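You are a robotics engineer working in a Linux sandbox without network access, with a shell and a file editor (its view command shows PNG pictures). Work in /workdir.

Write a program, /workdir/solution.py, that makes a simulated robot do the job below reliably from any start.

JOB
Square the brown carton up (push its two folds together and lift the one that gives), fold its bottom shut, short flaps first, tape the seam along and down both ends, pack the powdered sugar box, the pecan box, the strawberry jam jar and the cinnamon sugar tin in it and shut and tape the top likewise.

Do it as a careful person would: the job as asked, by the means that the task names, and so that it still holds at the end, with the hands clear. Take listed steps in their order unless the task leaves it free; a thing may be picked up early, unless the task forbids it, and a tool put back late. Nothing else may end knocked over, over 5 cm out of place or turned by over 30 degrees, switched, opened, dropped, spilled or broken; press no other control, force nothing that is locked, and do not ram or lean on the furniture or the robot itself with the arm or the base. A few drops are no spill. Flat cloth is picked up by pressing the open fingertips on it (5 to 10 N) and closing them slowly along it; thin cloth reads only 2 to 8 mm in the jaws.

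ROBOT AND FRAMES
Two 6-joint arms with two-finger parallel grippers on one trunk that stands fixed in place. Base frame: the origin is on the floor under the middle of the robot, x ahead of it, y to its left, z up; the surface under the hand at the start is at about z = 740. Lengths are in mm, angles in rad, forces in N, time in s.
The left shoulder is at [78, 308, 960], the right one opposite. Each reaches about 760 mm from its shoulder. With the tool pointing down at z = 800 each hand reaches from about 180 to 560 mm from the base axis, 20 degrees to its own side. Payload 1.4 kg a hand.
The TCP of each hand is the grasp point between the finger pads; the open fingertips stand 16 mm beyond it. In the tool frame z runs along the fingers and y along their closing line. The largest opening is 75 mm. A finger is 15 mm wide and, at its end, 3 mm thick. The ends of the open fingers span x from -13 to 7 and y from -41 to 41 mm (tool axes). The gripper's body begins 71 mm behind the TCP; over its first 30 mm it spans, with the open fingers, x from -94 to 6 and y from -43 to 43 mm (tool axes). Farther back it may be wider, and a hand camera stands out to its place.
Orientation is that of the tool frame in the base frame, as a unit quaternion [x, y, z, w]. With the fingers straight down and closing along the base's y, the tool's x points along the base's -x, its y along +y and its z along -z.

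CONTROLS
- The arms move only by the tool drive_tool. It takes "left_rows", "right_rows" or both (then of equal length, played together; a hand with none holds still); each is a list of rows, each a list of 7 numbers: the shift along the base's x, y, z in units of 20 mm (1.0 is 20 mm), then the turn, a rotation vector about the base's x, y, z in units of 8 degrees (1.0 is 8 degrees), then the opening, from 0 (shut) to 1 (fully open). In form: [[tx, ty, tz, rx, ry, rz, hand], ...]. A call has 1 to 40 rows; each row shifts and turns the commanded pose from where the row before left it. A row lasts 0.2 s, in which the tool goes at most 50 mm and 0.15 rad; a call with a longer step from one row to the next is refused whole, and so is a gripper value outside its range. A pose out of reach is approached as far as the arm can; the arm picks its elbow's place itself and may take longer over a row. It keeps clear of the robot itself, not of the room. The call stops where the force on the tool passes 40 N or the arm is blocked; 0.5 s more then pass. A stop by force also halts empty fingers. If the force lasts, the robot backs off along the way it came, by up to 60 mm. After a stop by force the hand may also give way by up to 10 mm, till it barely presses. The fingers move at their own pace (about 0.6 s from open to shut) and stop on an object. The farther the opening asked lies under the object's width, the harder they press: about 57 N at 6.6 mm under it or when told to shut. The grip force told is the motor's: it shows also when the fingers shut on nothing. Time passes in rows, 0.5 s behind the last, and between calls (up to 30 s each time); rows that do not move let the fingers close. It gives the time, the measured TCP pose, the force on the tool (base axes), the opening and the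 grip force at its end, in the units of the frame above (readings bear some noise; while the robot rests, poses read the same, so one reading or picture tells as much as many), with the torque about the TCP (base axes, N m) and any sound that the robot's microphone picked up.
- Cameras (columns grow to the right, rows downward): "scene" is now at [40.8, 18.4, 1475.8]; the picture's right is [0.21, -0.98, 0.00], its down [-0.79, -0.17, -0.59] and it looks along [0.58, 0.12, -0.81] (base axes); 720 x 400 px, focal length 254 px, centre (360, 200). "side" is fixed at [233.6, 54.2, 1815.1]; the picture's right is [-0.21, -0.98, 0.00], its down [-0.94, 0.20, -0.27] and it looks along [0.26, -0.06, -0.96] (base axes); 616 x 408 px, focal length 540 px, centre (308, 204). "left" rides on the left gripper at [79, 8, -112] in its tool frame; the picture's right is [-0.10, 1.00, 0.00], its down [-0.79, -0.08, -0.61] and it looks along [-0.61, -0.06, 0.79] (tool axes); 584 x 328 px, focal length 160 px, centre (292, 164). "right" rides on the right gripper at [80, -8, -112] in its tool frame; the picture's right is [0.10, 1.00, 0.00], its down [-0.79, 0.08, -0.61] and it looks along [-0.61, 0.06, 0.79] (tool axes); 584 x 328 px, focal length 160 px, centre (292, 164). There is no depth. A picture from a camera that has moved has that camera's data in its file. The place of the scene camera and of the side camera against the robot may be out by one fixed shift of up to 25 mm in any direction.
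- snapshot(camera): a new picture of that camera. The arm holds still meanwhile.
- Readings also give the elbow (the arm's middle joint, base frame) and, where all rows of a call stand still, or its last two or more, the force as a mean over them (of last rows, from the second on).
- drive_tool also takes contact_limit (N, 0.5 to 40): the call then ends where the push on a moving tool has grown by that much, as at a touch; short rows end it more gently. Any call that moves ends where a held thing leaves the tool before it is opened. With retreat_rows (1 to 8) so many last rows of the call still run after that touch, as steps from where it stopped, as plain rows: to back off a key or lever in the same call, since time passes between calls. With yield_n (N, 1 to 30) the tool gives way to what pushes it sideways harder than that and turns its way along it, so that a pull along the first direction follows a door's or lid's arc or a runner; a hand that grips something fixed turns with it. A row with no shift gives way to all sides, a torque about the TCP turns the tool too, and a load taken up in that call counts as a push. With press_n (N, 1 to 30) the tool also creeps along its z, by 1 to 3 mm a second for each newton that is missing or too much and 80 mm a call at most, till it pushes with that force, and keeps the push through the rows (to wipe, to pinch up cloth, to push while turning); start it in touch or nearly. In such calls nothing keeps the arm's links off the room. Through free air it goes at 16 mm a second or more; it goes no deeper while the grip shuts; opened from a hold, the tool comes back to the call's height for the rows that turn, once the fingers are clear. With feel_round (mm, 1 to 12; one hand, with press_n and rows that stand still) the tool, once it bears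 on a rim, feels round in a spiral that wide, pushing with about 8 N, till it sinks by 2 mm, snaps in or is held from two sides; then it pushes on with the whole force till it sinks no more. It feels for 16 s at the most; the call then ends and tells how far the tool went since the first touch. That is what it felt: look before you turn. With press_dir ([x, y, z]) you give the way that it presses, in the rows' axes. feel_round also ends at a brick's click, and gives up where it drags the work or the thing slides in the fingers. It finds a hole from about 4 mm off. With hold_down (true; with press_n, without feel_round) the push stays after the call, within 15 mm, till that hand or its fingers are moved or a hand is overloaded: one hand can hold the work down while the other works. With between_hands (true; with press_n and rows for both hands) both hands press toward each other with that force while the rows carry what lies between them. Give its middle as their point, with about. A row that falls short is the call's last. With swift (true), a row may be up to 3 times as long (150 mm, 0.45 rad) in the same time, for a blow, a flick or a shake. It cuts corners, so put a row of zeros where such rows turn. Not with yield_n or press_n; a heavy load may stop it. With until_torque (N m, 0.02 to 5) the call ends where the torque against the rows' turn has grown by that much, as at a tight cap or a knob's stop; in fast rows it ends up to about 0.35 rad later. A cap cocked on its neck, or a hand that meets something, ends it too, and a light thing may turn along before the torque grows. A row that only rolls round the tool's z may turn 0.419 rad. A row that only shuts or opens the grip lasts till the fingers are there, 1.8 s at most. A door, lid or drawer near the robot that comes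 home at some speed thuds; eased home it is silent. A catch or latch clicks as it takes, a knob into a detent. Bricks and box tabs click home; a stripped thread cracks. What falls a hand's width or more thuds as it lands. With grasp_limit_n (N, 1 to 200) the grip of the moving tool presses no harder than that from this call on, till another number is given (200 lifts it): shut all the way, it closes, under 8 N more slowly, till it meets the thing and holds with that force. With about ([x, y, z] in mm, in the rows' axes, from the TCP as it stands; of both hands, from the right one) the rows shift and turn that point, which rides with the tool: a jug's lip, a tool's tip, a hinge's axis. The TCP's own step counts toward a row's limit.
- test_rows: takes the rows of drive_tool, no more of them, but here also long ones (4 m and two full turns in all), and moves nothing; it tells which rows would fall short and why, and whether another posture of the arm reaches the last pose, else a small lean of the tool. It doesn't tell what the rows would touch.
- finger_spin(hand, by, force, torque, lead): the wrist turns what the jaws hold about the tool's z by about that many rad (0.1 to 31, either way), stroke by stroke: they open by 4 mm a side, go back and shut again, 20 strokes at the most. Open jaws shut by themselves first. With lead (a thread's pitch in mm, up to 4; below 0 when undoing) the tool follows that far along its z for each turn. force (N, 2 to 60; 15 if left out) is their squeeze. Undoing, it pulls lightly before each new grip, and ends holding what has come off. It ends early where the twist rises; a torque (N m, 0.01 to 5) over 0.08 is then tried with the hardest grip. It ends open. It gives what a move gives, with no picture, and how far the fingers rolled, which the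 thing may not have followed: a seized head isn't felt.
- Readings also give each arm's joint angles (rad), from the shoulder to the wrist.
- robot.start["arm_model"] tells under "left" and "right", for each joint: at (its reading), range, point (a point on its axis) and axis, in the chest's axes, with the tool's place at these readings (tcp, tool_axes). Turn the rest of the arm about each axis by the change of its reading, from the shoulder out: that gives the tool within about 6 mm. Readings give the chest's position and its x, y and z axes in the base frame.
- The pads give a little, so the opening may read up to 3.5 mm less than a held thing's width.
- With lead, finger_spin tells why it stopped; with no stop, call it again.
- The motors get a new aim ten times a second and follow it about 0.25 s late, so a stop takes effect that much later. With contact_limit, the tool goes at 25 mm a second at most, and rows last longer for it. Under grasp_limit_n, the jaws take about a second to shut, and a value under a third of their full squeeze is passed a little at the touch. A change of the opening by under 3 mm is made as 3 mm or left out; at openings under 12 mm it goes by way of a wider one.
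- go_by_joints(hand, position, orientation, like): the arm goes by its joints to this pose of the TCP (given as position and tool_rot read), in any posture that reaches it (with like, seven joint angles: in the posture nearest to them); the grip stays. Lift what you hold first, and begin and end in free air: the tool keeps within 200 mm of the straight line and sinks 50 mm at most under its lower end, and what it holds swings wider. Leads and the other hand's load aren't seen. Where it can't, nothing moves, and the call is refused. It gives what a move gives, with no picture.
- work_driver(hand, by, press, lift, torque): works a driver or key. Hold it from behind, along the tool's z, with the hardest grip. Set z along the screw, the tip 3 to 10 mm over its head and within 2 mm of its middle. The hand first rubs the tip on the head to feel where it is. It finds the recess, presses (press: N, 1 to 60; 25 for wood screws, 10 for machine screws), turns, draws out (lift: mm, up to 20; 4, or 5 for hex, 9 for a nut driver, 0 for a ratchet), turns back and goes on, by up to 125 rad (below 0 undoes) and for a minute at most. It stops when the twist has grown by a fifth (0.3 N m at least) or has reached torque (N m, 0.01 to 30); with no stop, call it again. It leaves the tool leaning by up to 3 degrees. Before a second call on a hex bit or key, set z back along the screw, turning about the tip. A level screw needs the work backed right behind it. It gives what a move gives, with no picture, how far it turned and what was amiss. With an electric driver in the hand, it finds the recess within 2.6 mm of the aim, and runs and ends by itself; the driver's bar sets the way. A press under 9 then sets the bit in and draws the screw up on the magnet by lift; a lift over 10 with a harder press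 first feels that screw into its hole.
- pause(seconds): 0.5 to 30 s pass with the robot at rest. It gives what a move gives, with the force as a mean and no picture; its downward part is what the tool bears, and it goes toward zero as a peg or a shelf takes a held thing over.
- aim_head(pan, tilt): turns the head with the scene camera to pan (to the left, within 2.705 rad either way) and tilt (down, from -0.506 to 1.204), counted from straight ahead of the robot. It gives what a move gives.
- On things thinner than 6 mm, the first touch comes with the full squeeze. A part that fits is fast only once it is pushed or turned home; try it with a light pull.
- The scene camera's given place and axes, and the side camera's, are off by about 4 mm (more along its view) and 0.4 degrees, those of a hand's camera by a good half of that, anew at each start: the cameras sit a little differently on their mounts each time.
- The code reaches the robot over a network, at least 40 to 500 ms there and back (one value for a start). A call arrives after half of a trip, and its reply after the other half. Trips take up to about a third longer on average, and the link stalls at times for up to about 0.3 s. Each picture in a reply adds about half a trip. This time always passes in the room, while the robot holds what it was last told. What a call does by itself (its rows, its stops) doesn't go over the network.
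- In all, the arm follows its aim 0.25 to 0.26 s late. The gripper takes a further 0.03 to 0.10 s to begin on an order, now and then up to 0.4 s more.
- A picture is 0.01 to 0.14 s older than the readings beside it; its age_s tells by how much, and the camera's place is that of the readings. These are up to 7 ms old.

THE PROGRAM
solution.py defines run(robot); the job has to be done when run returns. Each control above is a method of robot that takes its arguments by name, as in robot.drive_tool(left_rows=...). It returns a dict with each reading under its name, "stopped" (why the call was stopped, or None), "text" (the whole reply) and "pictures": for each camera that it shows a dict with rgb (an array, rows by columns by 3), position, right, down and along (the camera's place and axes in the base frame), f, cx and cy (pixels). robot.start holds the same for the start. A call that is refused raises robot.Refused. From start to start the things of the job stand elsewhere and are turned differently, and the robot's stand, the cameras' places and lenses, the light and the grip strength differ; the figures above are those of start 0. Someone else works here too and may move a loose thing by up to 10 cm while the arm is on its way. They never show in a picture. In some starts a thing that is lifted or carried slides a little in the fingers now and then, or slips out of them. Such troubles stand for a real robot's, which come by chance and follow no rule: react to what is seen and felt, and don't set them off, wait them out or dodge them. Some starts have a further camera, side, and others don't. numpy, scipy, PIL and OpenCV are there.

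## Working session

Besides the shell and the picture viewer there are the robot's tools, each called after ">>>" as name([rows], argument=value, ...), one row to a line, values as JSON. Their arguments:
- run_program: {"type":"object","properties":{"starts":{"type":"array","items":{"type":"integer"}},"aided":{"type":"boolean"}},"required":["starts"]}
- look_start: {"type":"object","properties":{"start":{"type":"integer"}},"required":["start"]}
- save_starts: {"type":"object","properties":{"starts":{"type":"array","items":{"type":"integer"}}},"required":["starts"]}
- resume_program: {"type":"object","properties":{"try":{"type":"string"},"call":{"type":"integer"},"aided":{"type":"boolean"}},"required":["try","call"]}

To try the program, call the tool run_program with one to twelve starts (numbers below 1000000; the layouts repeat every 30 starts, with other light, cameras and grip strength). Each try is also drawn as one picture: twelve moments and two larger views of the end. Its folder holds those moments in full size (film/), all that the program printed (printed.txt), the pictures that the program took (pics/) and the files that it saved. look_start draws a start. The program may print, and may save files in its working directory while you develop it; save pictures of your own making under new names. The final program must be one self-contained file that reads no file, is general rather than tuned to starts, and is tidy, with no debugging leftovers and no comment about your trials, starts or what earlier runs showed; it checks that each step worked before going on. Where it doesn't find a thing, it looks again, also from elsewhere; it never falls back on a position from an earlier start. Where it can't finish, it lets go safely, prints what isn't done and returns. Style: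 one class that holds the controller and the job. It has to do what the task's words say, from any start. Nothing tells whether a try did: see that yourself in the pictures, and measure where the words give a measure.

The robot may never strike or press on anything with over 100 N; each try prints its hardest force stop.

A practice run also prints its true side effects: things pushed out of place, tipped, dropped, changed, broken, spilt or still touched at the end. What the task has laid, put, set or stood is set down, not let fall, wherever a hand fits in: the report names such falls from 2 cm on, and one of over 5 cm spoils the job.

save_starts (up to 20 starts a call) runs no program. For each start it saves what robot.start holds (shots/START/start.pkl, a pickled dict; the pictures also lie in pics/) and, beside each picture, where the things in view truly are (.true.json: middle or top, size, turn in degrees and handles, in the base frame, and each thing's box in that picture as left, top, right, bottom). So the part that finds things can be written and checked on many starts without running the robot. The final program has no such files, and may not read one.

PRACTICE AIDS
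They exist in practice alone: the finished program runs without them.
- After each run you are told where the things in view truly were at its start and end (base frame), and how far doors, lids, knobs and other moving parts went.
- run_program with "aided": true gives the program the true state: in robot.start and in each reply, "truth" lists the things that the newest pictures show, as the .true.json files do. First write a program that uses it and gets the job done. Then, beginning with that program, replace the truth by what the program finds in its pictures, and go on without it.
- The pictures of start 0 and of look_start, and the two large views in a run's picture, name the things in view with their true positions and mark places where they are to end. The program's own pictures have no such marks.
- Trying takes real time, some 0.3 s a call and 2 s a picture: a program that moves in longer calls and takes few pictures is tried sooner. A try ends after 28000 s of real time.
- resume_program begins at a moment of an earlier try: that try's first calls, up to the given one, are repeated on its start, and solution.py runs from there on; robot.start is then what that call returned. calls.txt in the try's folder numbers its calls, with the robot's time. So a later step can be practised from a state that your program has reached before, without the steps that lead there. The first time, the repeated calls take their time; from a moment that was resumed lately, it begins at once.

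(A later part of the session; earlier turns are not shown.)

```bash
cd /workdir; cat src/d_open.py src/e_flaps.py src/z_main.py
```

```text
    # ------------------------------------------------------------------ the carton's frame

    def at(self, x, y, z):
        """A point of the carton's frame, z above the table."""
        return self.carton.foot + rot_z(self.carton.yaw) @ vec(x, y, z)

    def along(self, x, y, z):
        return rot_z(self.carton.yaw) @ vec(x, y, z)

    def tool(self, heading, tilt, camera):
        """A tool's axes, with headings counted from the carton's X."""
        return rot_z(self.carton.yaw) @ tool(heading, tilt, camera)

    def carton_blocks(self):
        carton, axes = self.carton, rot_z(self.carton.yaw)
        if carton.hinge:
            top = carton.hinge + 6 + FLAP * max(0, *map(cos, carton.flaps.values()))
            return [block(carton.foot, axes, (-104, -74, 0), (104, 74, top))]
        side, deep = axes @ rot_y(-carton.shear), 4 + 30 * sin(carton.shear)
        return [block(self.at(-102, 0, 4), side, (0, -127, -deep), (WIDTH, 127, 4)),
                block(self.at(102, 0, 4), side, (0, -127, -4), (WIDTH, 127, deep)),
                block(self.at(-102, 0, 4) + side[:, 0] * WIDTH, axes, (0, -127, -deep), (LENGTH, 127, 4))]

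    # ------------------------------------------------------------------ squaring up

    def choose_backstop(self):
        """The left fingertips on the table at the left fold, their edge as high as its crease."""
        blocks = self.room(carton=False)[1:] + [
            block(self.carton.foot, rot_z(self.carton.yaw), (-88, -127, 0), (100, 127, 150)),
            block(ZERO, LEVEL, (0, -900, 600), (1200, 900, TABLE - 10))]
        options = ((None, [way(self.at(x, 0, 0), self.tool(heading, tilt, heading + side), TIP, 0,
                               self.along(push, 0, -5)) for x, push in ((-120, 0), (-104, 18))])
                   for tilt, (heading, side) in product(
                       (44, 38, 50), ((20, -90), (35, -90), (5, -90), (50, -90), (-10, 90), (-25, 90))))
        return self.choose('left', options, blocks, enough=14)

    def on_fold(self, start, shear, force):
        """Carries the right fold from a waypoint on it to this shear; the hand rights itself on the way."""
        rise = self.along(cos(shear) - cos(start.shear), 0, sin(shear) - sin(start.shear)) * 140
        righting = np.cross(start.rot[:, 2], self.tool(100, start.lean, 0)[:, 2])
        turn = unit(righting) * math.degrees(math.asin(np.linalg.norm(righting)))
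        return moved(start, rise, rot=turned(turn * np.interp(shear, (65, 115), (0, 1))) @ start.rot,
                     force=self.along(force[0], 0, force[1]))

    def choose_pusher(self, wider=0):
        """The right fingers at the right fold: one on the table, the other as high as the crease."""
        shear = self.carton.shear

        def ways(tilt, heading, lean):
            grip = 8.6 / sin(tilt) - 6 + wider
            start = way(self.at(102 + 140 * cos(shear), 0, 3 + 140 * sin(shear)),
                        self.tool(heading, tilt, heading + 90), (4, grip / 2 + 1.5, 16), grip)
            start = moved(start, shear=shear, lean=lean)
            return [moved(start, self.along(20, 0, 0)), self.on_fold(start, shear + 8, (-22, 0)),
                    self.on_fold(start, 65, (-7, -3)), self.on_fold(start, 100, (-3, -10)),
                    self.on_fold(start, 135, (-2, -10))]

        options = ((option, ways(*option)) for option in product((30, 24, 36), (170, 150, 130, 115), (6, 16, 26)))
        return self.choose('right', options, self.room(carton=False)[1:], enough=12)

    def flap_pinch(self, middle, axes, slant, x, back=0., dip=5., grip=0.):
        """The left fingers on the upper near flap of a tube with this middle and these axes."""
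        rot = rot_z(slant) @ rot_y(dip) @ frame(vec(1, 0, 0), vec(0, 1, 0))
        return way(middle + axes @ (vec(x, -113, 72) - rot[:, 2] * back), axes @ rot, grip=grip)

    def choose_pinch(self):
        middle, axes = self.at(0, 0, 74), rot_z(self.carton.yaw)
        upright = self.spot.foot + UP * 127, rot_z(self.spot.yaw) @ rot_x(-90)
        options = (((slant, x, dip), [self.flap_pinch(middle, axes, slant, x, 55, dip + 5, 60),
                                      self.flap_pinch(middle, axes, slant, x, 0, dip),
                                      self.flap_pinch(*upright, slant, x, 0, 0)])
                   for dip, x, slant in product((5, 14), (-35, -55), (30, 38, 22, 46)))
        return self.choose('left', options, self.room(carton=False)[1:], enough=10)

    def outline(self):
        return np.array([self.at(x, y, 5) for x in range(-100, 241, 34) for y in range(-127, 128, 42)])

    def rate_place(self, floor):
        """How well the flat carton can be opened, bent over and stood up where it lies."""
        leaning = np.array([self.at(-104 - z, y, z) for z in (10, 30, 50) for y in range(-127, 128, 32)])
        others = self.room(carton=False)[1:]
        worth = min(self.gaps(self.outline(), others).min() + 4, self.gaps(leaning, others).min() - 8,
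                    min(self.at(-120, 0, 0)[0], self.at(272, 0, 0)[0]) - self.edge - 10,
                    self.carton.foot[0] - self.edge - 70)
        for choice in (self.choose_pinch, self.choose_backstop, self.choose_pusher):
            if worth > floor:
                worth = min(worth, choice()[0])
        return worth

    def as_if(self, shift, turn, question, *arguments):
        """Answers a question about the carton as if it were shifted and turned."""
        home = self.carton
        self.carton = Record(**{**vars(home), 'foot': home.foot + shift, 'yaw': home.yaw + turn})
        answer = question(*arguments)
        self.carton = home
        return answer

    def slide_path(self, shift, turn):
        """The stops (shift, turn) of a slide that keeps the carton off other things, and its rate."""
        others, best = self.room(carton=False)[1:], (-1e9, None)
        now = min(10, self.gaps(self.outline(), others).min())
        for via in (shift / 2, shift * vec(1, 0, 0), shift * vec(0, 1, 0)):
            for early in (turn / 2, 0, turn):
                stops = np.array([(0, 0, 0, 0), (*via, early), (*shift, turn)])
                places = np.vstack([np.linspace(a, b, 5)[1:] for a, b in zip(stops, stops[1:])])
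                outlines = np.vstack([self.as_if(p[:3], p[3], self.outline) for p in places])
                worth = self.gaps(outlines, others).min() - now + 15
                if worth > best[0]:
                    best = (worth, [(via, early), (shift, turn)])
                if worth >= 14:
                    return best
        return best

    def choose_press(self, hand, x, path):
        """Fingertips over the flat carton, on it, and on it at each stop of a slide."""
        spots = [self.as_if(*stop, self.at, x, -25, 6) for stop in [(ZERO, 0), *path]]
        heading = -45 if hand == 'left' else 10
        options = ((None, [way(p, tool(heading, tilt, heading + 180), TIP, 0)
                           for p in (spots[0] + UP * 40, *spots)]) for tilt in range(0, 49, 8))
        return self.choose(hand, options, self.room(carton=False)[1:], enough=12)

    def better_place(self):
        """The shortest slide of the flat carton that leaves room and reach for both hands."""
        yaw, best = self.carton.yaw, (min(14, self.rate_place(-1e9)), None)
        turns = {0, *(wrap(goal - yaw) for goal in (-100, -88) if abs(goal - yaw) > 10)}
        moves = [(2.5 + math.hypot(x, y) / 50 + abs(turn) / 12, vec(x, y, 0), turn)
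                 for x, y, turn in product(range(-125, 51, 25), range(-150, 126, 25), turns)]
        for cost, shift, turn in sorted(moves, key=lambda move: move[0]):
            if 14 - cost <= best[0]:
                break
            worth = min(14, self.as_if(shift, turn, self.rate_place, best[0] + cost))
            if worth - cost > best[0]:
                clear, path = self.slide_path(shift, turn)
                if min(worth, clear) - cost > best[0] and (not turn or self.choose_press('left', -55, path)[0] >= 8):
                    best = (min(worth, clear) - cost, path)
        return best[1]

    def slide_flat(self):
        """Slides the flat carton, under the fingertips, to where both hands can work on it."""
        for _ in range(3):
            path = self.better_place()
            if not path:
                return
            both = self.choose_press('left', -55, path)[0] >= 8
            presses, ways = {'left': -55, 'right': 150} if both else {'right': 60}, {}
            for hand, x in presses.items():
                above, *stops = self.choose_press(hand, x, path)[2]
                self.travel(hand, above)
                press = -4.5 * UP
                ways[hand] = [stops[0], way(force=press)]
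                for a, b in zip(stops, stops[1:]):
                    slide = b.point - a.point
                    ways[hand] += [way(force=press + 3.5 * slide / max(10, np.linalg.norm(slide))), b]
                ways[hand].append(way(force=press))
            self.settle(*presses)
            self.go(8, **ways)
            self.let_go(**{hand: UP * 50 for hand in presses})
            for hand in presses:
                self.park(hand)
            self.look()

    def skim(self, **moves):
        """Feels for the table with these hands (waypoint, shift), then skims over it by the shifts."""
        self.go(6, **{hand: [moved(w, -3 * UP, force=ZERO), way(force=-2.5 * UP)] for hand, (w, _) in moves.items()})
        level = {hand: moved(w, UP * (self.where(hand) - w.point)[2], force=ZERO) for hand, (w, _) in moves.items()}
        self.go(5, **{hand: [moved(w, UP * 2), moved(w, UP * 2 + moves[hand][1]),
                             moved(w, moves[hand][1], force=-4 * UP)] for hand, w in level.items()})

    def let_go(self, **shifts):
        """Ends all pushing where these hands are, and draws them off by the given shifts."""
        here = {hand: moved(self.aim(hand), self.where(hand) - self.aim(hand).point, force=ZERO)
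                for hand in shifts}
        self.go(12, **{hand: [w, moved(w, shifts[hand] / 5), moved(w, shifts[hand])] for hand, w in here.items()})

    def push_folds(self, push, wider):
        """Pushes the two folds together, lifts the right one as it gives, and bends the tube over."""
        stop, pusher = moved(self.choose_backstop()[2][0], force=ZERO), self.choose_pusher(wider)[2][0]
        self.travel('left', moved(stop, UP * 60))
        self.travel('right', moved(pusher, UP * 60))
        self.go(15, left=moved(stop, UP * 22), right=moved(pusher, UP * 22))
        self.settle('left', 'right')
        self.look('left', 'right')
        if pusher.shear < 12:
            self.skim(left=(stop, self.along(20, 0, 0)), right=(pusher, self.along(-26, 0, 0)))
        else:
            self.skim(left=(stop, self.along(18, 0, 0)))
            self.go(5, right=[moved(pusher, UP * 4), moved(pusher, self.along(-24, 0, 4))])

        def carry(*stages):
            """Takes the fold through (shear, push, press); tells how much it lags behind the last."""
            self.go(6, left=[way(force=self.along(.7 * push, 0, -5)) for _, push, _ in stages],
                    right=[self.on_fold(start, max(shear, start.shear), (-push, -press))
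                           for shear, push, press in stages])
            return (self.where('right') - self.aim('right').point) @ self.along(1, 0, 0)

        start = moved(pusher, self.along(-22, 0, 0))
        carry((0, 10 if pusher.shear < 12 else 5, 1))
        start = moved(start, self.where('right') - start.point)
        if start.shear < 12 and (carry((10, 10, 0), (10, push, 0), (10, push, 0)) < -30
                                 or carry((17, 15, 0), (25, 12, 1), (45, 8.5, 2)) > 10):
            carry((3, 7, 0))
        elif carry((60, 7, 3), (75, 6, 4), (90, 4.5, 6), (92, 3.5, 11)) > 22:
            carry((40, 0, 0))
        else:
            return self.bend_over(start, stop)
        self.let_go(left=self.along(-20, 0, 50), right=self.along(40, 0, 45))

    def bend_over(self, start, stop):
        """Presses the upright tube's corner far past square, so that it springs back to square."""
        start = moved(start, self.along(1, 0, 0) * ((self.where('right') - self.aim('right').point)
                                                    @ self.along(.5, 0, 0)))
        self.go(15, left=[way(force=ZERO), moved(stop, self.along(-10, 0, 70)),
                          moved(stop, self.along(-130, 0, 150))])
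        self.go(7, right=[self.on_fold(start, shear, (push, -10))
                          for shear, push in ((105, -3), (120, -2), (130, -1.5), (137, -1.5))])
        self.go(7, right=[self.on_fold(start, shear, (-1, -3)) for shear in (128, 115, 100)])
        self.let_go(right=self.along(15, 0, 50))

    def square_up(self):
        for push, wider in ((19, 0), (26, 0), (26, -4), (26, 4), (26, 0)):
            self.push_folds(push, wider)
            self.park('right')
            self.look(shear=(88, 2, 35))
            if self.carton.shear > 76:
                return
            if self.rate_place(-1e9) < -8:
                break
        raise RuntimeError('the flat carton does not open')

    def stand_up(self, hinge):
        """Takes the lying carton by its upper near flap and stands it on the work spot, near end up."""
        def lying():
            return self.at(140 * cos(self.carton.shear), 0, 74), rot_z(self.carton.yaw)

        slant, x, dip = self.choose_pinch()[1]
        self.travel('left', self.flap_pinch(*lying(), slant, x, 55, dip + 5, 60))
        self.settle('left')
        self.look('left')
        self.go(8, left=self.flap_pinch(*lying(), slant, x, 0, dip, 60))
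        self.go(rows=4, left=way(grip=0), squeeze=200)
        middle, turn, tail, path = lying()[0], wrap(self.spot.yaw - self.carton.yaw), hinge - 51.5, []
        for u in np.linspace(0, 1, 7):
            tilted = rot_z(self.carton.yaw + turn * u) @ rot_x(-90 * u)
            place = middle + (self.spot.foot - middle) * u
            place[2] = TABLE + tail * sin(90 * u) + 74 * cos(90 * u) + 25
            path.append(self.flap_pinch(place, tilted, slant, x, 0, dip * (1 - u)))
        self.go(12, left=path)
        self.go(5, left=self.flap_pinch(self.spot.foot + UP * (tail + 2), tilted, slant, x, 0, 0))
        self.carton = Record(foot=self.spot.foot, yaw=self.spot.yaw, shear=85, hinge=hinge,
                             flaps=dict(left=0, right=0, near=0, far=0))
        self.look()
        if not self.carton.hinge:
            raise RuntimeError('the carton does not stand')
        for _ in range(3):
            if self.carton.shear < 87:
                self.pull_square()
            elif np.linalg.norm(self.carton.foot - self.spot.foot) > 7 or abs(self.carton.yaw - self.spot.yaw) > 3:
                held, back = self.aim('left'), rot_z(self.spot.yaw - self.carton.yaw)
                goal = moved(held, self.spot.foot + back @ (held.point - self.carton.foot) - held.point,
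                             rot=back @ held.rot)
                self.go(5, left=[moved(held, UP * 12), moved(goal, UP * 12), goal])
            else:
                break
            self.look()
        self.go(rows=4, left=way(grip=50))
        self.step('left', self.along(-50, 0, 60))
        self.park('left')
        self.look()

    def pull_square(self):
        """While the left hand holds the far flap, the right one draws the near right corner past square."""
        top, x = self.carton.hinge + FLAP, 100 - 45 * cos(self.carton.shear)
        stops = [(x - 28, -38, top + 30), (x - 28, -38, top - 22), (132, -42, top - 22), (75, -40, top - 22),
                 (70, -38, top + 30)]
        options = ((None, [way(self.at(*stop), self.tool(heading, tilt, camera), TIP, 0) for stop in stops])
                   for tilt, heading, camera in product((15, 25, 35), (60, 90), (-60, -90, -120)))
        above, *ways = self.choose('right', options, self.hand_blocks('left'), enough=12)[2]
        self.travel('right', above)
        self.go(6, right=ways)
        self.park('right')

    # ------------------------------------------------------------------ folding the flaps

    def on_short_flap(self, side, angle, grip=OPEN, out=0., push=1.):
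        """The right hand astride a short flap's crease, its inner finger bearing on the flap.

        While the flap is steep the finger's sloping back cams its edge over, so that the push is
        mostly downward and the light carton stays put.
        """
        inward = vec(-side, 0, 0)
        up_flap, off_flap = (inward * sin(angle) + UP * cos(angle),
                             UP * sin(angle) - inward * cos(angle))
        if angle < 45:
            tip = up_flap * FLAP - unit(inward + UP) * 18
        else:
            tip = up_flap * np.interp(angle, (45, 90), (FLAP - 18, 56))
        tip = vec(side * LENGTH / 2, -30, self.carton.hinge) + tip + off_flap * 3.5 + UP * out
        lean = np.interp(angle, (45, 110), (34, 0))
        rot = rot_y(-side * lean) @ tool(90, np.interp(angle, (45, 130), (14 - 7 * side, 3)), -90)
        slant = np.interp(angle, (0, 70), (16, 0))
        force = (inward * sin(slant) - UP * cos(slant)) * push * np.interp(
            angle, (0, 20, 45, 70, 100, 160), (3.3, 4, 6, 7, 4, 1.5))
        return way(self.at(*tip), rot_z(self.carton.yaw) @ rot, (-3, side * (grip / 2 + 1.5), 16), grip,
                   self.along(*force))

    def fold_short(self, side):
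        """Folds a short flap far into the carton, so that it springs back to level."""
        name = 'right' if side > 0 else 'left'
        start = self.carton.flaps[name]
        self.travel('right', self.on_short_flap(side, start, out=35, push=0))
        self.settle('right')
        self.look('right')
        self.go(6, right=self.on_short_flap(side, start, push=0))
        for part in ((12, 25), (35, 45, 60), (75, 95)):
            self.go(5, right=[self.on_short_flap(side, a) for a in part])
        self.go(4, right=[self.on_short_flap(side, a, grip) for a, grip in ((120, 56), (140, 44), (163, 24))])
        self.go(6, right=[self.on_short_flap(side, 140, 42), self.on_short_flap(side, 117, 54, push=0)])
        self.go(12, right=[self.on_short_flap(side, 80, 54, 35, 0), self.on_short_flap(side, 45, 54, 55, 0)])
        self.carton.flaps[name] = 87
        self.look()

    def fold_shorts(self):
        for side in (1, -1):
            self.fold_short(side)

    # ------------------------------------------------------------------ the job

    def choose_spot(self):
        self.spot = Record(foot=vec(435, -225, TABLE), yaw=-55.)

    def prepare(self):
        for hand in HANDS:
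            self.step(hand, UP * max(0, 970 - self.where(hand)[2]))
        self.go(40, by_joints=True, **{hand: way(vec(330, 440 * side, 970), tool(20 * side, 20, 180 + 20 * side))
                                       for hand, side in zip(HANDS, (1, -1))})
        self.survey()
        self.choose_spot()

    def steps(self):
        return [('find the things', self.prepare),
                ('slide the carton within reach', self.slide_flat),
                ('square the carton up', self.square_up),
                ('stand the carton up', lambda: self.stand_up(HINGE_INVERTED)),
                ('fold the short bottom flaps', self.fold_shorts)]

    def work(self):
        steps = self.steps()
        for k, (name, step) in enumerate(steps):
            try:
                step()
            except (RuntimeError, self.robot.Refused) as trouble:
                print(f'Stopped: {trouble}. Not done:', '; '.join(name for name, _ in steps[k:]))
                return


def run(robot):
    Packer(robot).work()
```

```bash
cd /workdir; cat dev/aid.py dev/edges.py tools/mk2.sh tools/lg.sh tools/v.py
```

```text
# ======================= practice harness (never part of the final program)
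import pickle, glob, sys, time, os, json
np.set_printoptions(precision=0, suppress=True, linewidth=200)
CFG = dict(stop=None, pics=True, vision=False)
NAMES = {'powdered sugar box': 'sugar', 'pecan box': 'pecan', 'strawberry jam jar': 'jar', 'cinnamon sugar tin': 'tin'}
def true_carton(T, th0=2.):
    """R, O (front wall centre), theta, flap angles by true name"""
    th = th0
    for k, f in (('left wall', lambda v: v), ('right wall', lambda v: v), ('back wall', lambda v: 180 - v)):
        if k in T: th = f(T[k]['now']); break
    u = vec(cos(th), 0, sin(th)); n = vec(-sin(th), 0, cos(th))
    W = {'front': vec(0, 0, 0), 'left': vec(-100, 0, 1.9) + 70 * u + 1.9 * n, 'right': vec(100, 0, 1.9) + 70 * u - 1.9 * n, 'back': vec(0, 0, 3.8) + 140 * u}
    M = []; Q = []
    if 'carton' in T and T['carton']['size'][2] < 10: M.append(vec(0, 0, 0)); Q.append(T['carton']['centre'])
    for w, c in W.items():
        if w + ' wall' in T: M.append(c); Q.append(T[w + ' wall']['centre'])
        for e, s in (('bottom', -1), ('top', 1)):
            t = T.get(f'{w} {e} flap')
            if t: M.append(c + vec(0, s * (55.6 if w in ('front', 'back') else 51.8), 0)); Q.append(t['pivot'])
    if len(M) < 3: return None
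    M = np.array(M); Q = np.array(Q, float)
    if np.linalg.svd(M - M.mean(0))[1][1] < 20: return None
    R = Rotation.align_vectors(Q - Q.mean(0), M - M.mean(0))[0].as_matrix(); O = Q.mean(0) - R @ M.mean(0)
    return dict(R=R, O=O, th=th, c=O + R @ (vec(0, 0, 1.9) + 70 * u), W={w: O + R @ c for w, c in W.items()}, fl={k[:-5]: t['now'] for k, t in T.items() if 'flap' in k})
def as_record(t, old=None):
    R, th = t['R'], t['th']
    if abs(R[2, 1]) > .7:
        X = R[:, 0] * np.sign(-R[1, 0]); yaw = atan2(X[1], X[0]); C = rot_z(yaw); end = 'top' if R[2, 1] > 0 else 'bottom'
        loc = {w: C.T @ (p - t['c']) for w, p in t['W'].items()}
        who = dict(left=min(loc, key=lambda w: loc[w][0]), right=max(loc, key=lambda w: loc[w][0]), near=min(loc, key=lambda w: loc[w][1]), far=max(loc, key=lambda w: loc[w][1]))
        d = loc[who['far']] - loc[who['near']]
        fl = {k: t['fl'].get(f'{w} {end}', old.flaps[k] if old is not None and old.hinge else 0) for k, w in who.items()}
        return Record(foot=vec(*t['c'][:2], TABLE), yaw=yaw, shear=atan2(d[1], d[0]), hinge=HINGE_INVERTED if t['c'][2] > 835 else HINGE_UPRIGHT, flaps=fl)
    X = R[:, 0] * np.sign(-R[1, 0]); low = min(('front', 'back'), key=lambda w: t['W'][w][2])
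    return Record(foot=vec(*t['W'][low][:2], TABLE), yaw=atan2(X[1], X[0]), shear=th, hinge=0, flaps={})
class Dev(Packer):
    def __init__(s, robot):
        super().__init__(robot); s.n = 0; s.k = 0; s.th = 2.; s.T = {}; s.t0 = time.time()
        if robot.start['t'] > 0:
            for f in sorted(glob.glob('/workdir/runs/*/marks.json'), reverse=True):
                hit = [m for m in json.load(open(f)) if -.01 < robot.start['t'] - m[0] < 6 and np.abs(vec(*m[1], *m[2]) - vec(*robot.start['left_position'], *robot.start['right_position'])).max() < 3]
                if hit: s.__dict__.update(pickle.load(open(f[:-10] + f'state{hit[-1][3]}.pkl', 'rb'))); s.k = CFG.get('k', s.k); break
            else: raise SystemExit(f'no state {robot.start["t"]} {robot.start["left_position"]} {robot.start["right_position"]}')
        s.logf = open('log.txt', 'w'); s.marks = []; s.shots = []; s.truths = robot.start.get('truth') or []
    def log(s, *a): print(*a, file=s.logf, flush=True)
    def truth(s): return {t['name'].replace('brown carton ', '').replace('brown ', ''): t for t in s.truths}
    def state(s):
        t = true_carton(s.truth(), s.th)
        if not t: return ''
        s.th = t['th']; r = as_record(t); R = t['R']; tilt = max(min(abs(R[2, i]), np.sqrt(max(0, 1 - R[2, i] ** 2))) for i in range(3))
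        return f"| c {t['c'][0]:.0f},{t['c'][1]:.0f},{t['c'][2] - 740:.0f} yaw {r.yaw:.0f} th {r.shear:.0f} " + (f"up {np.round(R[2] * 100).astype(int).tolist()} " if tilt > .015 else '') + ' '.join(f"{k[0]}{k.split()[1][0].upper()}={v:.0f}" for k, v in sorted(t['fl'].items(), key=lambda x: x[0].split()[::-1]) if abs(v) > 1.5)
    def felt(s, h):
        a = s.arm[h]; q = s.joints(h); qc = s.solve(h, *a.command)[0]; f, sag = s.lag(h, q, np.radians(a.push) * STIFFNESS)
        tau = STIFFNESS * np.radians(qc - q - a.trim - a.slack * f - sag)
        if a.weight: tau = tau - s.torques(h, q, UP * a.weight[0], a.weight[1])
        J = np.array([s.torques(h, q, e, a.at) for e in LEVEL]); W = 1 / (STIFFNESS * np.radians(f))
        return np.linalg.lstsq((J * W).T, tau * W, rcond=None)[0]
    def call(s, control, **kw):
        r = super().call(control, **kw); s.n += 1
        if r.get('truth') is not None: s.truths = r['truth']
        f = sys._getframe(1)
        while f.f_code.co_name in ('play', 'go', 'step', 'call', 'picture'): f = f.f_back
        who = f.f_code.co_name + (':' + f.f_back.f_code.co_name if f.f_code.co_name in ('travel', 'settle', 'park') else f':{f.f_lineno - f.f_code.co_firstlineno}')
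        if control == 'snapshot':
            s.shots.append(dict(n=s.n, cam=kw['camera'], who=who, step=s.k, truth=s.truth(), pic={k: v for k, v in r['pictures'][kw['camera']].items() if k != 'rgb'}, carton=pickle.loads(pickle.dumps(s.carton)),
                                q={h: s.joints(h) for h in HANDS}, arm={h: pickle.loads(pickle.dumps(s.arm[h])) for h in HANDS}, read={h: s.reading(h) for h in HANDS}, w={h: s.width(h) for h in HANDS}, head=s.reply.get('head pan, tilt')))
        if control == 'drive_tool':
            C = rot_z(s.carton.yaw) if s.carton else LEVEL; o = ''
            for h in HANDS:
                if h + '_rows' in kw and not who.startswith('travel') or r['stopped']:
                    p = C.T @ (s.where(h) - s.carton.foot) if s.carton else s.where(h)
                    o += f"{h[0]}({p[0]:.0f},{p[1]:.0f},{p[2]:.0f}) e{C.T @ (s.where(h) - s.aim(h).point)} F{np.round(C.T @ s.felt(h), 0)} w{s.width(h):.0f} ".replace('. ', ' ').replace('.]', ']').replace('  ', ' ').replace('[ ', '[').replace('-0 ', '0 ').replace('-0]', '0]')
            extra = [l[:170] for l in r['text'].split('\n') if not l.startswith(('t:', 'left_', 'right_', 'chest', 'head', 'left joints', 'right joints', 'stop'))] + ([r['stopped'][:110]] if r['stopped'] else [])
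            if not who.startswith('settle') or extra: s.log(f"#{s.n} {who} {o}{s.state()}", *[' >>' + e for e in extra if e])
        return r
    def mark(s):
        st = {k: v for k, v in s.__dict__.items() if k not in ('robot', 'reply', 'logf', 'marks', 'shots', 'truths', 'shapes', 't0')}
        pickle.dump(st, open(f'state{s.n}.pkl', 'wb')); r = s.reply
        s.marks.append([r['t'], list(r['left_position']), list(r['right_position']), s.n]); json.dump(s.marks, open('marks.json', 'w')); pickle.dump(s.shots, open('shots.pkl', 'wb'))
    def choose(s, hand, options, *a, **k):
        b = super().choose(hand, options, *a, **k); f = sys._getframe(1)
        if not any(k in g.f_code.co_name for g in (f, f.f_back) for k in ('rate_', 'better_')): s.log(f'   {f.f_code.co_name} {b[0]:.0f} {b[1]}')
        return b
    def work(s):
        steps = s.steps(); out = []
        try:
            while s.k < len(steps) and s.k != CFG['stop']:
                name, step = steps[s.k]; s.log(f'== {s.k} {name} (call {s.n})'); out.append(f'{s.k}@{s.n}')
                step(); s.k += 1; s.mark()
        except RuntimeError as e: print('FAILED', e); s.log('FAILED', e)
        finally: pickle.dump(s.shots, open('shots.pkl', 'wb'))
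        print(*out, f'end@{s.n} real {time.time() - s.t0:.0f}s', s.state())
class Aided(Dev):
    def survey(s):
        s.call('aim_head', pan=-.25, tilt=.95); s.call('snapshot', camera='scene'); s.sync(); T = s.truth()
        s.things = {v: Record(foot=vec(*T[k]['centre'][:2], T[k]['foot_top_z'][0]), yaw=T[k]['yaw'], size=vec(*T[k]['size']), held=False) for k, v in NAMES.items()}
        s.tray = Record(foot=vec(*np.mean([t.foot[:2] for t in s.things.values()], 0), TABLE), yaw=s.things['pecan'].yaw, size=vec(204, 204, 13), held=False)
        s.edge = float(EDGES[int(np.argmin(np.linalg.norm(np.array(EDGES)[:, :2] - s.carton.foot[:2], axis=1)))][2])
        s.go(40, by_joints=True, right=way(vec(400, -540, 960), tool(-20, 15, 160))); s.call('snapshot', camera='right'); g = s.truth()['red tape gun']
        s.gun = Record(foot=vec(*g['centre'][:2], TABLE), yaw=g['yaw'], held=False); s.log('gun', s.gun); s.call('snapshot', camera='scene')
    def sync(s):
        t = true_carton(s.truth(), s.th)
        if t: s.th = t['th']; s.carton = as_record(t, s.carton)
    def look(s, *hands, **k):
        for c in (*(hands if CFG['pics'] else ()), *(['scene'] if CFG['pics'] or not hands else [])): s.call('snapshot', camera=c)
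        s.sync()
def run(robot):
    (Dev if CFG['vision'] else Aided)(robot).work()
EDGES = [[454, -240, 284], [504, -114, 288], [414, -271, 241], [520, -86, 331], [471, -225, 287], [489, -123, 281], [514, -141, 326], [530, -87, 339], [556, -266, 277], [487, -318, 282], [451, -147, 234], [445, -210, 275], [496, -242, 276], [404, -111, 236], [405, -114, 234], [491, -155, 337], [428, -101, 231], [508, -287, 332], [442, -270, 284], [495, -154, 283], [483, -237, 274], [431, -176, 222], [470, -240, 277], [507, -243, 286], [451, -249, 277], [411, -289, 235], [520, -248, 335], [523, -211, 333], [405, -300, 237], [499, -149, 329]]
#!/bin/bash
# mk2.sh [python statement for CFG] [extra files]
cd /workdir; cfg="$1"; shift; cat src/*.py dev/edges.py dev/aid.py "$@" > solution.py; echo "CFG.update($cfg)" >> solution.py; python3 -m pyflakes solution.py 2>/dev/null | grep -v "imported but\|redefinition"; python3 -c "import ast;ast.parse(open('solution.py').read())"
#!/bin/bash
# lg.sh run start from to : log lines of calls from..to without travels
awk -v a=${3:-0} -v b=${4:-99999} '/^#/{n=substr($1,2)+0} n>=a&&n<=b' /workdir/runs/$1_start$2/log.txt | grep -v "travel:[a-z_]* |[^>]*$" | cut -c1-${5:-190}
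"""v.py run n_scene [hand pics from the end]: last scene crops over the last hand pictures"""
import cv2,numpy as np,glob,sys,os
run=glob.glob(f'/workdir/runs/{sys.argv[1]}*')[0]
fs=sorted(glob.glob(run+'/pics/*.png'),key=lambda f:int(os.path.basename(f).split('_')[0]))
sc=[f for f in fs if 'scene' in f]; hd=[f for f in fs if 'left' in f[-9:] or 'right' in f[-10:]]
S=[sc[int(i)] for i in sys.argv[2].split(',') if i]; H=[hd[int(i)] for i in sys.argv[3].split(',') if i] if len(sys.argv)>3 else []
x0,y0,x1,y1=map(int,sys.argv[4].split(',')) if len(sys.argv)>4 else (250,70,470,270)
rows=[]
def lab(i,f): cv2.putText(i,os.path.basename(f)[:-4],(4,14),0,.5,(0,255,255),1); return i
A=[lab(cv2.resize(cv2.imread(f)[y0:y1,x0:x1],(390,int(390*(y1-y0)/(x1-x0))),interpolation=cv2.INTER_CUBIC),f) for f in S]; Bq=[lab(cv2.imread(f),f) for f in H]
for L,k in((A,3),(Bq,2)):
    for i in range(0,len(L),k):
        r=np.hstack(L[i:i+k]); rows.append(np.pad(r,((0,2),(0,1170-r.shape[1]),(0,0))))
cv2.imwrite('/workdir/view/a.png',np.vstack(rows))
```

```bash
cd /workdir; awk '/^#/{n=substr($1,2)+0} n>=30' runs/077_start3/log.txt | cut -c1-220; ls runs/077_start3/pics | tail -20; cat dev/fl.py dev/gun.py dev/flip.py dev/e4.py
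```

```text
#30 carry:2 l(-99,1,11) e[1 2 5] F[13 0 -5] w0 r(225,-8,32) e[-7 -5 1] F[-19  1 -2] w10 | c 530,-205,16 yaw -85 th 10 
#31 carry:2 l(-104,2,7) e[-4 2 1] F[8 0 -6] w0 r(180,-3,115) e[-13  0 10] F[-7 0 -3] w11 | c 530,-179,58 yaw -84 th 51 
#32 carry:2 l(-105,3,6) e[-5 3 0] F[4 0 -6] w0 r(76,-8,142) e[-13 -5 -4] F[-1 -1 -8] w11 | c 522,-127,75 yaw -85 th 99 
#33 bend_over:4 l(-250,2,152) e[0 2 2] F[0 -1 0] w0 | c 522,-126,73 yaw -85 th 98 
#34 bend_over:6 r(-2,-8,104) e[13 -5 1] F[-4  1 -14] w11 | c 517,-90,53 yaw -85 th 135 
#35 bend_over:8 r(57,-9,141) e[-6 -6 -4] F[0 0 -1] w11 | c 518,-116,71 yaw -85 th 107 
#36 let_go:4 r(70,-10,189) e[-2 -1 -2] F[1 0 0] w11 | c 519,-134,74 yaw -86 th 85 
#37 travel:park | c 519,-134,74 yaw -86 th 85 
== 3 stand the carton up (call 38)
   choose_pinch 11 (30, -35, 5)
#39 travel:stand_up | c 517,-140,74 yaw -86 th 80 up [0, 3, 100] bB=6 fB=2
#45 stand_up:9 l(8,-110,144) e[-2 3 -2] F[0 -1 1] w60 | c 521,-186,55 yaw -79 th 47 lB=2
#46 stand_up:10 l(8,-110,142) e[-2 3 -4] F[-1 -1 1] w0 | c 519,-175,63 yaw -79 th 58 lB=2
#47 stand_up:17 l(25,-47,265) e[0 -1 0] F[0 0 0] w0 | c 519,-175,63 yaw -79 th 58 lB=2
#48 stand_up:18 l(25,-48,244) e[1 -1 2] F[1 1 -1] w0 | c 519,-175,63 yaw -79 th 58 lB=2
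FAILED the carton does not stand
008_right.json
008_right.png
009_scene.json
009_scene.png
022_scene.json
022_scene.png
029_left.json
029_left.png
030_right.json
030_right.png
031_scene.json
031_scene.png
048_scene.json
048_scene.png
054_left.json
054_left.png
055_scene.json
055_scene.png
061_scene.json
061_scene.png
DRY=False
class Box:
    def __init__(s,b,zh=918): s.b=b; s.zh=zh; s.loc()
    def loc(s):
        O,C,s.th,c=carton(s.b); s.az=azof(C[:,0]); s.c=V(*c[:2],0); s.C=Rz(s.az)
    def P(s,*x): return s.c+s.C@V(*x)
    def D(s,*x): return s.C@V(*x)
    def rep(s,*hs):
        b=s.b
        if not DRY: print('      ',*[f"{h[0]} e {s.C.T@(b.pose(h)[0]-b.aim(h)[0])} F {s.C.T@force(b,h)}" for h in hs]); carton(b)
    def arc(s,side,a,y,r=58,out=0):
        return s.P(side*(102-r*sd(a)+(4+out)*cd(a)),y,s.zh+r*cd(a)+(4+out)*sd(a))
    def ff(s,side,a,T,r=58): return -(s.D(side,0,0)*cd(a)+UP*sd(a))*T/r
    def straddle(s,side,a,w=75,**k):
        R=tool(0,np.interp(a,[30,120],[14,3]),camaz=s.az-90); off=V(-3,side*(w/2+1.5),16)
        s.b.mem['atright']=off
        return tip(s.arc(side,a,-35,**k),R,off)
    def sweep(s,h,side,pose,a0,a1,f=3.5,hold=None,r=56,da=12,H=102,ax=0,fmax=9):
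        """closed-loop fold; pose(a, shift) -> tcp pose"""
        b=s.b; a=a0; shift=top=0; n=s.D(side,0,0) if ax==0 else s.D(0,side,0); log=[]
        if hold: p0=b.pose(hold)[0]; F0=b.F[hold].copy()
        for i in range(24):
            aim=min(a1,a+da); p,R=pose(aim); F=-(n*cd(aim-5)+UP*sd(aim-5))*f
            kw={h:(p+n*shift,R),'f'+h[0]:F}
            if hold: kw['f'+hold[0]]=F0-F*V(1,1,0)
            b.go('sw',n=3,hold=0,**kw)
            if hold: u=(b.pose(hold)[0]-p0)@n; top=max(top,u); shift=u-top-4
            p,R=b.pose(h); t=p+R@b.mem['at'+h]-s.c-n*(H+shift)-UP*(s.zh+4*ax); rr=np.hypot(t@n,t[2])
            a=(np.degrees(np.arctan2(-t@n,t[2])+np.arcsin(4/max(rr,20)))+90)%360-90; lag=np.radians(aim-a)*r
            if DRY: a=aim; lag=0
            log.append(f'{a:.0f}/{rr:.0f}/{f:.1f}/{shift:.0f}')
            if a>a1-5: break
            f=np.clip(f+0.15*lag,0,fmax)
            if i%3==2 and not DRY: print('     ',*log); log=[]; carton(b)
        print('     ',*log); carton(b)
    def over(s,side,seq):
        for a,w in seq: s.b.go('a',right=s.straddle(side,a,w),gr=w/75,fr=-UP*3.5*sd(a),step=4)
        s.rep('right')
    def release(s,side):
        b=s.b
        b.go('rel',right=s.straddle(side,140,42),gr=42/75,fr=-UP*2,step=6); b.go('rel',right=s.straddle(side,117,54,r=54),gr=54/75,fr=(0,0,0),step=6)
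        b.go('rel',right=(b.aim('right')[0]+UP*65,None),step=10); s.rep('right')
    def larc(s,side,a,x,r=54,out=0):
        return s.P(x,side*(72-r*sd(a)+(3.5+out)*cd(a)),s.zh+4+r*cd(a)+(3.5+out)*sd(a))
    def pinch(s,side,a,back=0,lift=0):
        Q=Rx(side*a); R=s.C@Q@tool(0,82,camaz=180)
        return s.P(-88-back,side*72,s.zh+4+lift)+s.C@Q@V(0,0,50),R
    def roll(s,side,D):
        b=s.b; b.mem['atleft']=V(0,0,0)
        b.go('pre',left=s.pinch(side,0,55),gl=0.5); b.go('in',left=s.pinch(side,0),step=12); b.go('grip',gl=0,n=4); s.rep('left')
        b.go('load',fl=-UP*D,n=2,hold=0)
        for k in ((12,25,38),(50,62,74)):
            b.go('roll',left=[s.pinch(side,a) for a in k],ang=0.08); s.rep('left')
    def press(s,y,z,w):
        R=tool(s.az+60,8,camaz=s.az-25); s.b.mem['atright']=V(-3,0,16)
        return tip(s.P(74,y,s.zh+6+z),R)
    def unpinch(s,side):
        b=s.b
        b.go('open',left=s.pinch(side,72,0,3),gl=16/75,fl=(0,0,0),n=4); b.go('out',left=s.pinch(side,72,50,3),step=10)
    def longs(s):
        b=s.b
        b.go('up',right=(b.aim('right')[0]+UP*(s.zh+102-b.aim('right')[0][2]),tool(s.az+90,20,camaz=s.az-90)),gr=0)
        s.roll(1,4.5); s.loc()
        b.go('over',right=s.press(20,50,0)); b.go('on',right=s.press(20,14,0),step=10); b.go('pr',fr=-UP*5,n=2); s.rep('right')
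        s.unpinch(1); b.go('pr',right=s.press(20,0,0),fr=-UP*11,n=4); s.rep('right'); s.loc()
        s.roll(-1,1.5)
        b.go('rise',right=s.press(18,26,0),fr=-UP*5,n=5); s.rep('right')
        b.go('spread',right=s.press(0,26,0),gr=40/75,n=6); b.go('on',right=s.press(0,14,0),fr=-UP*10,n=4); s.rep('right')
        s.unpinch(-1); b.go('pr',right=s.press(0,0,0),fr=-UP*18,n=4); s.rep('right'); s.loc()
    def keep(s,z):
        s.b.mem['atleft']=V(7,0,16); return tip(s.P(-58,0,s.zh+6+z),tool(s.az,45,camaz=s.az+180),V(7,0,16))
    def handover(s):
        b=s.b
        b.go('over',left=(s.keep(40)[0]+s.D(-30,0,0),s.keep(0)[1]),gl=30/75); b.go('on',left=[s.keep(20),s.keep(0)],step=10)
        b.go('swap',fl=-UP*7,fr=-UP*11,n=3); b.go('swap',fl=-UP*13,fr=(0,0,0),n=3); s.rep('left','right')
        b.go('up',right=s.press(0,50,0),step=12); s.rep('left')
ROLLER=V(143,-52,29)
class Gun:
    def __init__(s,b,lean=0,hx=-70):
        s.b=b; s.Rg=Ry(-lean)@frame(-UP,V(1,0,0)); s.pg=V(hx,-17,29)
    def tl(s,x): return s.Rg.T@(V(*x)-s.pg)
    def fetch(s,O,yaw):
        b=s.b; O=V(O[0],O[1],740); p=O+Rz(yaw)@s.pg
        while ik('right',p,Rz(yaw)@s.Rg)[0][5]>114 or ik('right',p,Rz(yaw)@s.Rg)[0][5]<-114: yaw+=1
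        R=Rz(yaw)@s.Rg; b.mem['gunpose']=(p,R); print('   gun yaw',yaw,ik('right',p,R))
        b.go('up',right=(p+V(-20,20,170),R),joint=True,gr=1,fr=(0,0,0)); b.go('dn',right=[(p+UP*60,R),(p,R)],step=15); b.settle('s','right')
        b.go('grip',gr=0,n=4); b.mem['Wright']=(5.0,s.tl((20,-5,25))); b.mem['atright']=s.tl(ROLLER)
        b.go('lift',right=(p+V(-10,10,150),R),step=12)
    def at(s,K,X,z,psi,y=0):
        gx=-UP*cd(psi)-K.D(1,0,0)*sd(psi); G=frame(-K.D(0,1,0),gx); R=G@s.Rg
        return K.P(X,y,z)-R@s.tl(ROLLER),R
    def back(s):
        b=s.b; p,R=b.mem['gunpose']
        b.go('carry',right=[(V(440,-520,1020),tool(10,40,cam=V(0,1,0))),(p+V(-10,10,150),R)],joint=True,fr=(0,0,0))
        b.go('dn',right=[(p+UP*40,R),(p+UP*4,R)],step=12); b.settle('s','right'); b.mem['Wright']=None
        b.go('dn',right=(p,R),n=4); b.go('open',gr=1,n=4); b.go('up',right=(p+V(-10,10,130),R),step=15)
    def tape(s,K,top):
        b=s.b; P,D=K.P,K.D; dX=0
        def pos():
            p,R=b.pose('right'); return K.C.T@(p+R@s.tl(ROLLER)-K.c)-UP*top
        def mv(t,X,z,psi,f=None,**k):
            if f is not None: k['fr']=D(f[0],0,f[1])
            b.go(t,right=s.at(K,X+dX,top+z,psi),**k)
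            if not DRY: print('   ',t,'roller',pos(),b.last['stopped'] or '')
        mv('pre',135,-46,28); b.settle('s','right')
        mv('in',113,-46,28,step=6); mv('pr',113,-46,28,(-4.5,0),n=5,hold=2)
        if not DRY: dX=pos()[0]-113
        for z in (-28,-10): mv('up',115,z,28,step=4)
        mv('c1',113,6,26,(-1,0),n=5); mv('c2',100,13,24,(0,0),n=4); mv('c3',96,11,22,(0,-6),n=4)
        mv('al',55,11,14,step=6); mv('al',15,11,12,step=6); carton(b)
        p,R=b.aim('left'); b.go('off',fl=(0,0,0),n=3); b.mem['atleft']=V(-3,0,16)
        RL=tool(K.az-40,50,camaz=K.az-40+240); br=lambda z:tip(P(-70,58,top+z),RL)
        b.go('off',left=[(p+D(-15,0,25),R),br(25)],gl=0); b.go('on',left=br(0),step=8); b.go('pr',fl=-UP*10,n=4); K.rep('left')
        mv('al',-40,11,-15,step=6); mv('al',-96,11,-45,step=6); carton(b)
        mv('c',-104,11,-50,(0,-1.5),n=4); mv('c',-118,6,-56,(0,0),n=4); mv('c',-116,-9,-56,n=4); mv('pr',-115,-9,-56,(4,0),n=5); K.rep('left')
        for z in (-27,-46): mv('dn',-115,z,-56,step=4)
        K.rep('left'); mv('cut',-118,-46,-40,(0,0),n=4); mv('cut',-150,-35,-35,step=8); carton(b)
def flip2(K,F=5,y0=-25):
    b=K.b; P,D=K.P,K.D
    def at(y,z,out=0,u=0):
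        be=52-14*u; RL=tool(K.az,60+8*u,camaz=K.az+85+90*u); RR=frame(D(-sd(27),cd(27)*sd(be),-cd(27)*cd(be)),D(0,-cd(be),-sd(be)))
        oR=min([V(-3,g*40.5,16) for g in(1,-1)],key=lambda o:(RR@o)@D(1,0,0)); oL=V(-3,0,16); b.mem['atleft']=oL; b.mem['atright']=oR
        return dict(left=tip(P(-104-out,y,z),RL,oL),right=tip(P(104+out,y,z),RR,oR))
    def rep():
        if DRY: return
        O,C,th,c=carton(b,show=False); print('      ',*[f"{h[0]} {K.C.T@(b.pose(h)[0]+b.pose(h)[1]@b.mem['at'+h]-K.c)}" for h in HS],'c',K.C.T@(c-K.c),'ang %.0f'%np.degrees(np.arctan2(-C[:,1]@D(0,1,0),-C[2,1])),'az %.0f'%azof(C[:,0]))
    a=at(y0,930,35); b.go('over',**a,gl=0,gr=1,joint=True); b.go('dn',**at(y0,826,20)); b.settle('s','left','right')
    b.go('in',**at(y0,826),step=5); rep()
    b.go('sq',fl=D(F,0,0),fr=D(-F,0,0),n=8); rep()
    for y,z,u in ((-30,860,0),(-40,885,0),(-50,898,0),(-55,900,.3),(-55,900,.6),(-55,900,1),(-45,880,1),(-10,866,1),(25,838,1)):
        b.go('t',**at(y,z,0,u),step=6); rep()
    b.go('rel',fl=(0,0,0),fr=(0,0,0),n=4); b.go('rel',**at(25,842,20,1),step=6); carton(b)
def grasp_pose(h,p,yaw,tmax=30):
    best=None
    for s in (0,180):
        for t in range(-tmax,tmax+1,5):
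            R=Rz(yaw+90+s)@Ry(-t)@DOWN
            m=min(ik(h,p,R)[1],ik(h,p+V(0,0,90),R)[1],15)-abs(t)*0.3
            if best is None or m>best[0]: best=(m,R)
    return best[1]
def run(robot):
    b=B(robot); b.quiet=True; rng=np.random.default_rng(2); log=[]
    b.go('up',left=([330,380,960],Ry(-20)@DOWN),right=([330,-380,960],Ry(-20)@DOWN),joint=True)
    b.call('aim_head',pan=0,tilt=0.9); b.snap('scene'); T=b.truth()
    names=sorted(['pecan box','powdered sugar box'],key=lambda n:-T[n]['centre'][1])
    for h,n in zip(HS,names):
        t=T[n]; p=V(*t['centre'])+V(0,0,4); R=grasp_pose(h,p,t['yaw'])
        b.go('o',**{h:(p+V(0,0,110),R)},joint=True); b.go('o',**{h:(p+V(0,0,50),R)}); b.settle('s',h); b.go('d',**{h:(p,R)},step=12)
        b.go('g',**{'g'+h[0]:0},grasp_limit_n=20,hold=6); print(h,n,b.last[h+'_grip_width'],b.pose(h)[1].T@(V(*b.truth()[n]['centre'])-b.pose(h)[0]))
        b.go('u',**{h:(p+V(0,0,120),R)}); b.go('up',**{h:([330,380 if h=='left' else -380,960],Ry(-20)@DOWN)},joint=True)
    b.snap('scene','left','right')
    for k in range(60):
        G={}
        for h,sg in (('left',1),('right',-1)):
            while True:
                p=np.array([rng.uniform(300,540),sg*rng.uniform(150,480),rng.uniform(880,1100)])
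                R=Rz(rng.uniform(-70,70))@Ry(-rng.uniform(-10,90))@DOWN@Rz(rng.uniform(-100,100))
                if k%2:
                    p,R=fk(h,b.qd[h]+rng.normal(size=6)*6)
                if ik(h,p,R)[1]>5 and p[2]>880 and abs(p[1])>140 and (p+R@CAMP[h])[2]>860: break
            G[h]=(p,R)
        q0=dict(b.qd)
        b.go('',joint=True,step=40,ang=0.12,hold=3,**G); T=b.truth()
        for h,n in zip(HS,names):
            if n in T: log.append(dict(h=h,q0=q0[h],q=b.q(h),pose=b.pose(h),t=T[n],w=b.last[h+'_grip_width']))
    print(len(log)); pickle.dump(log,open('log.pkl','wb'))
```

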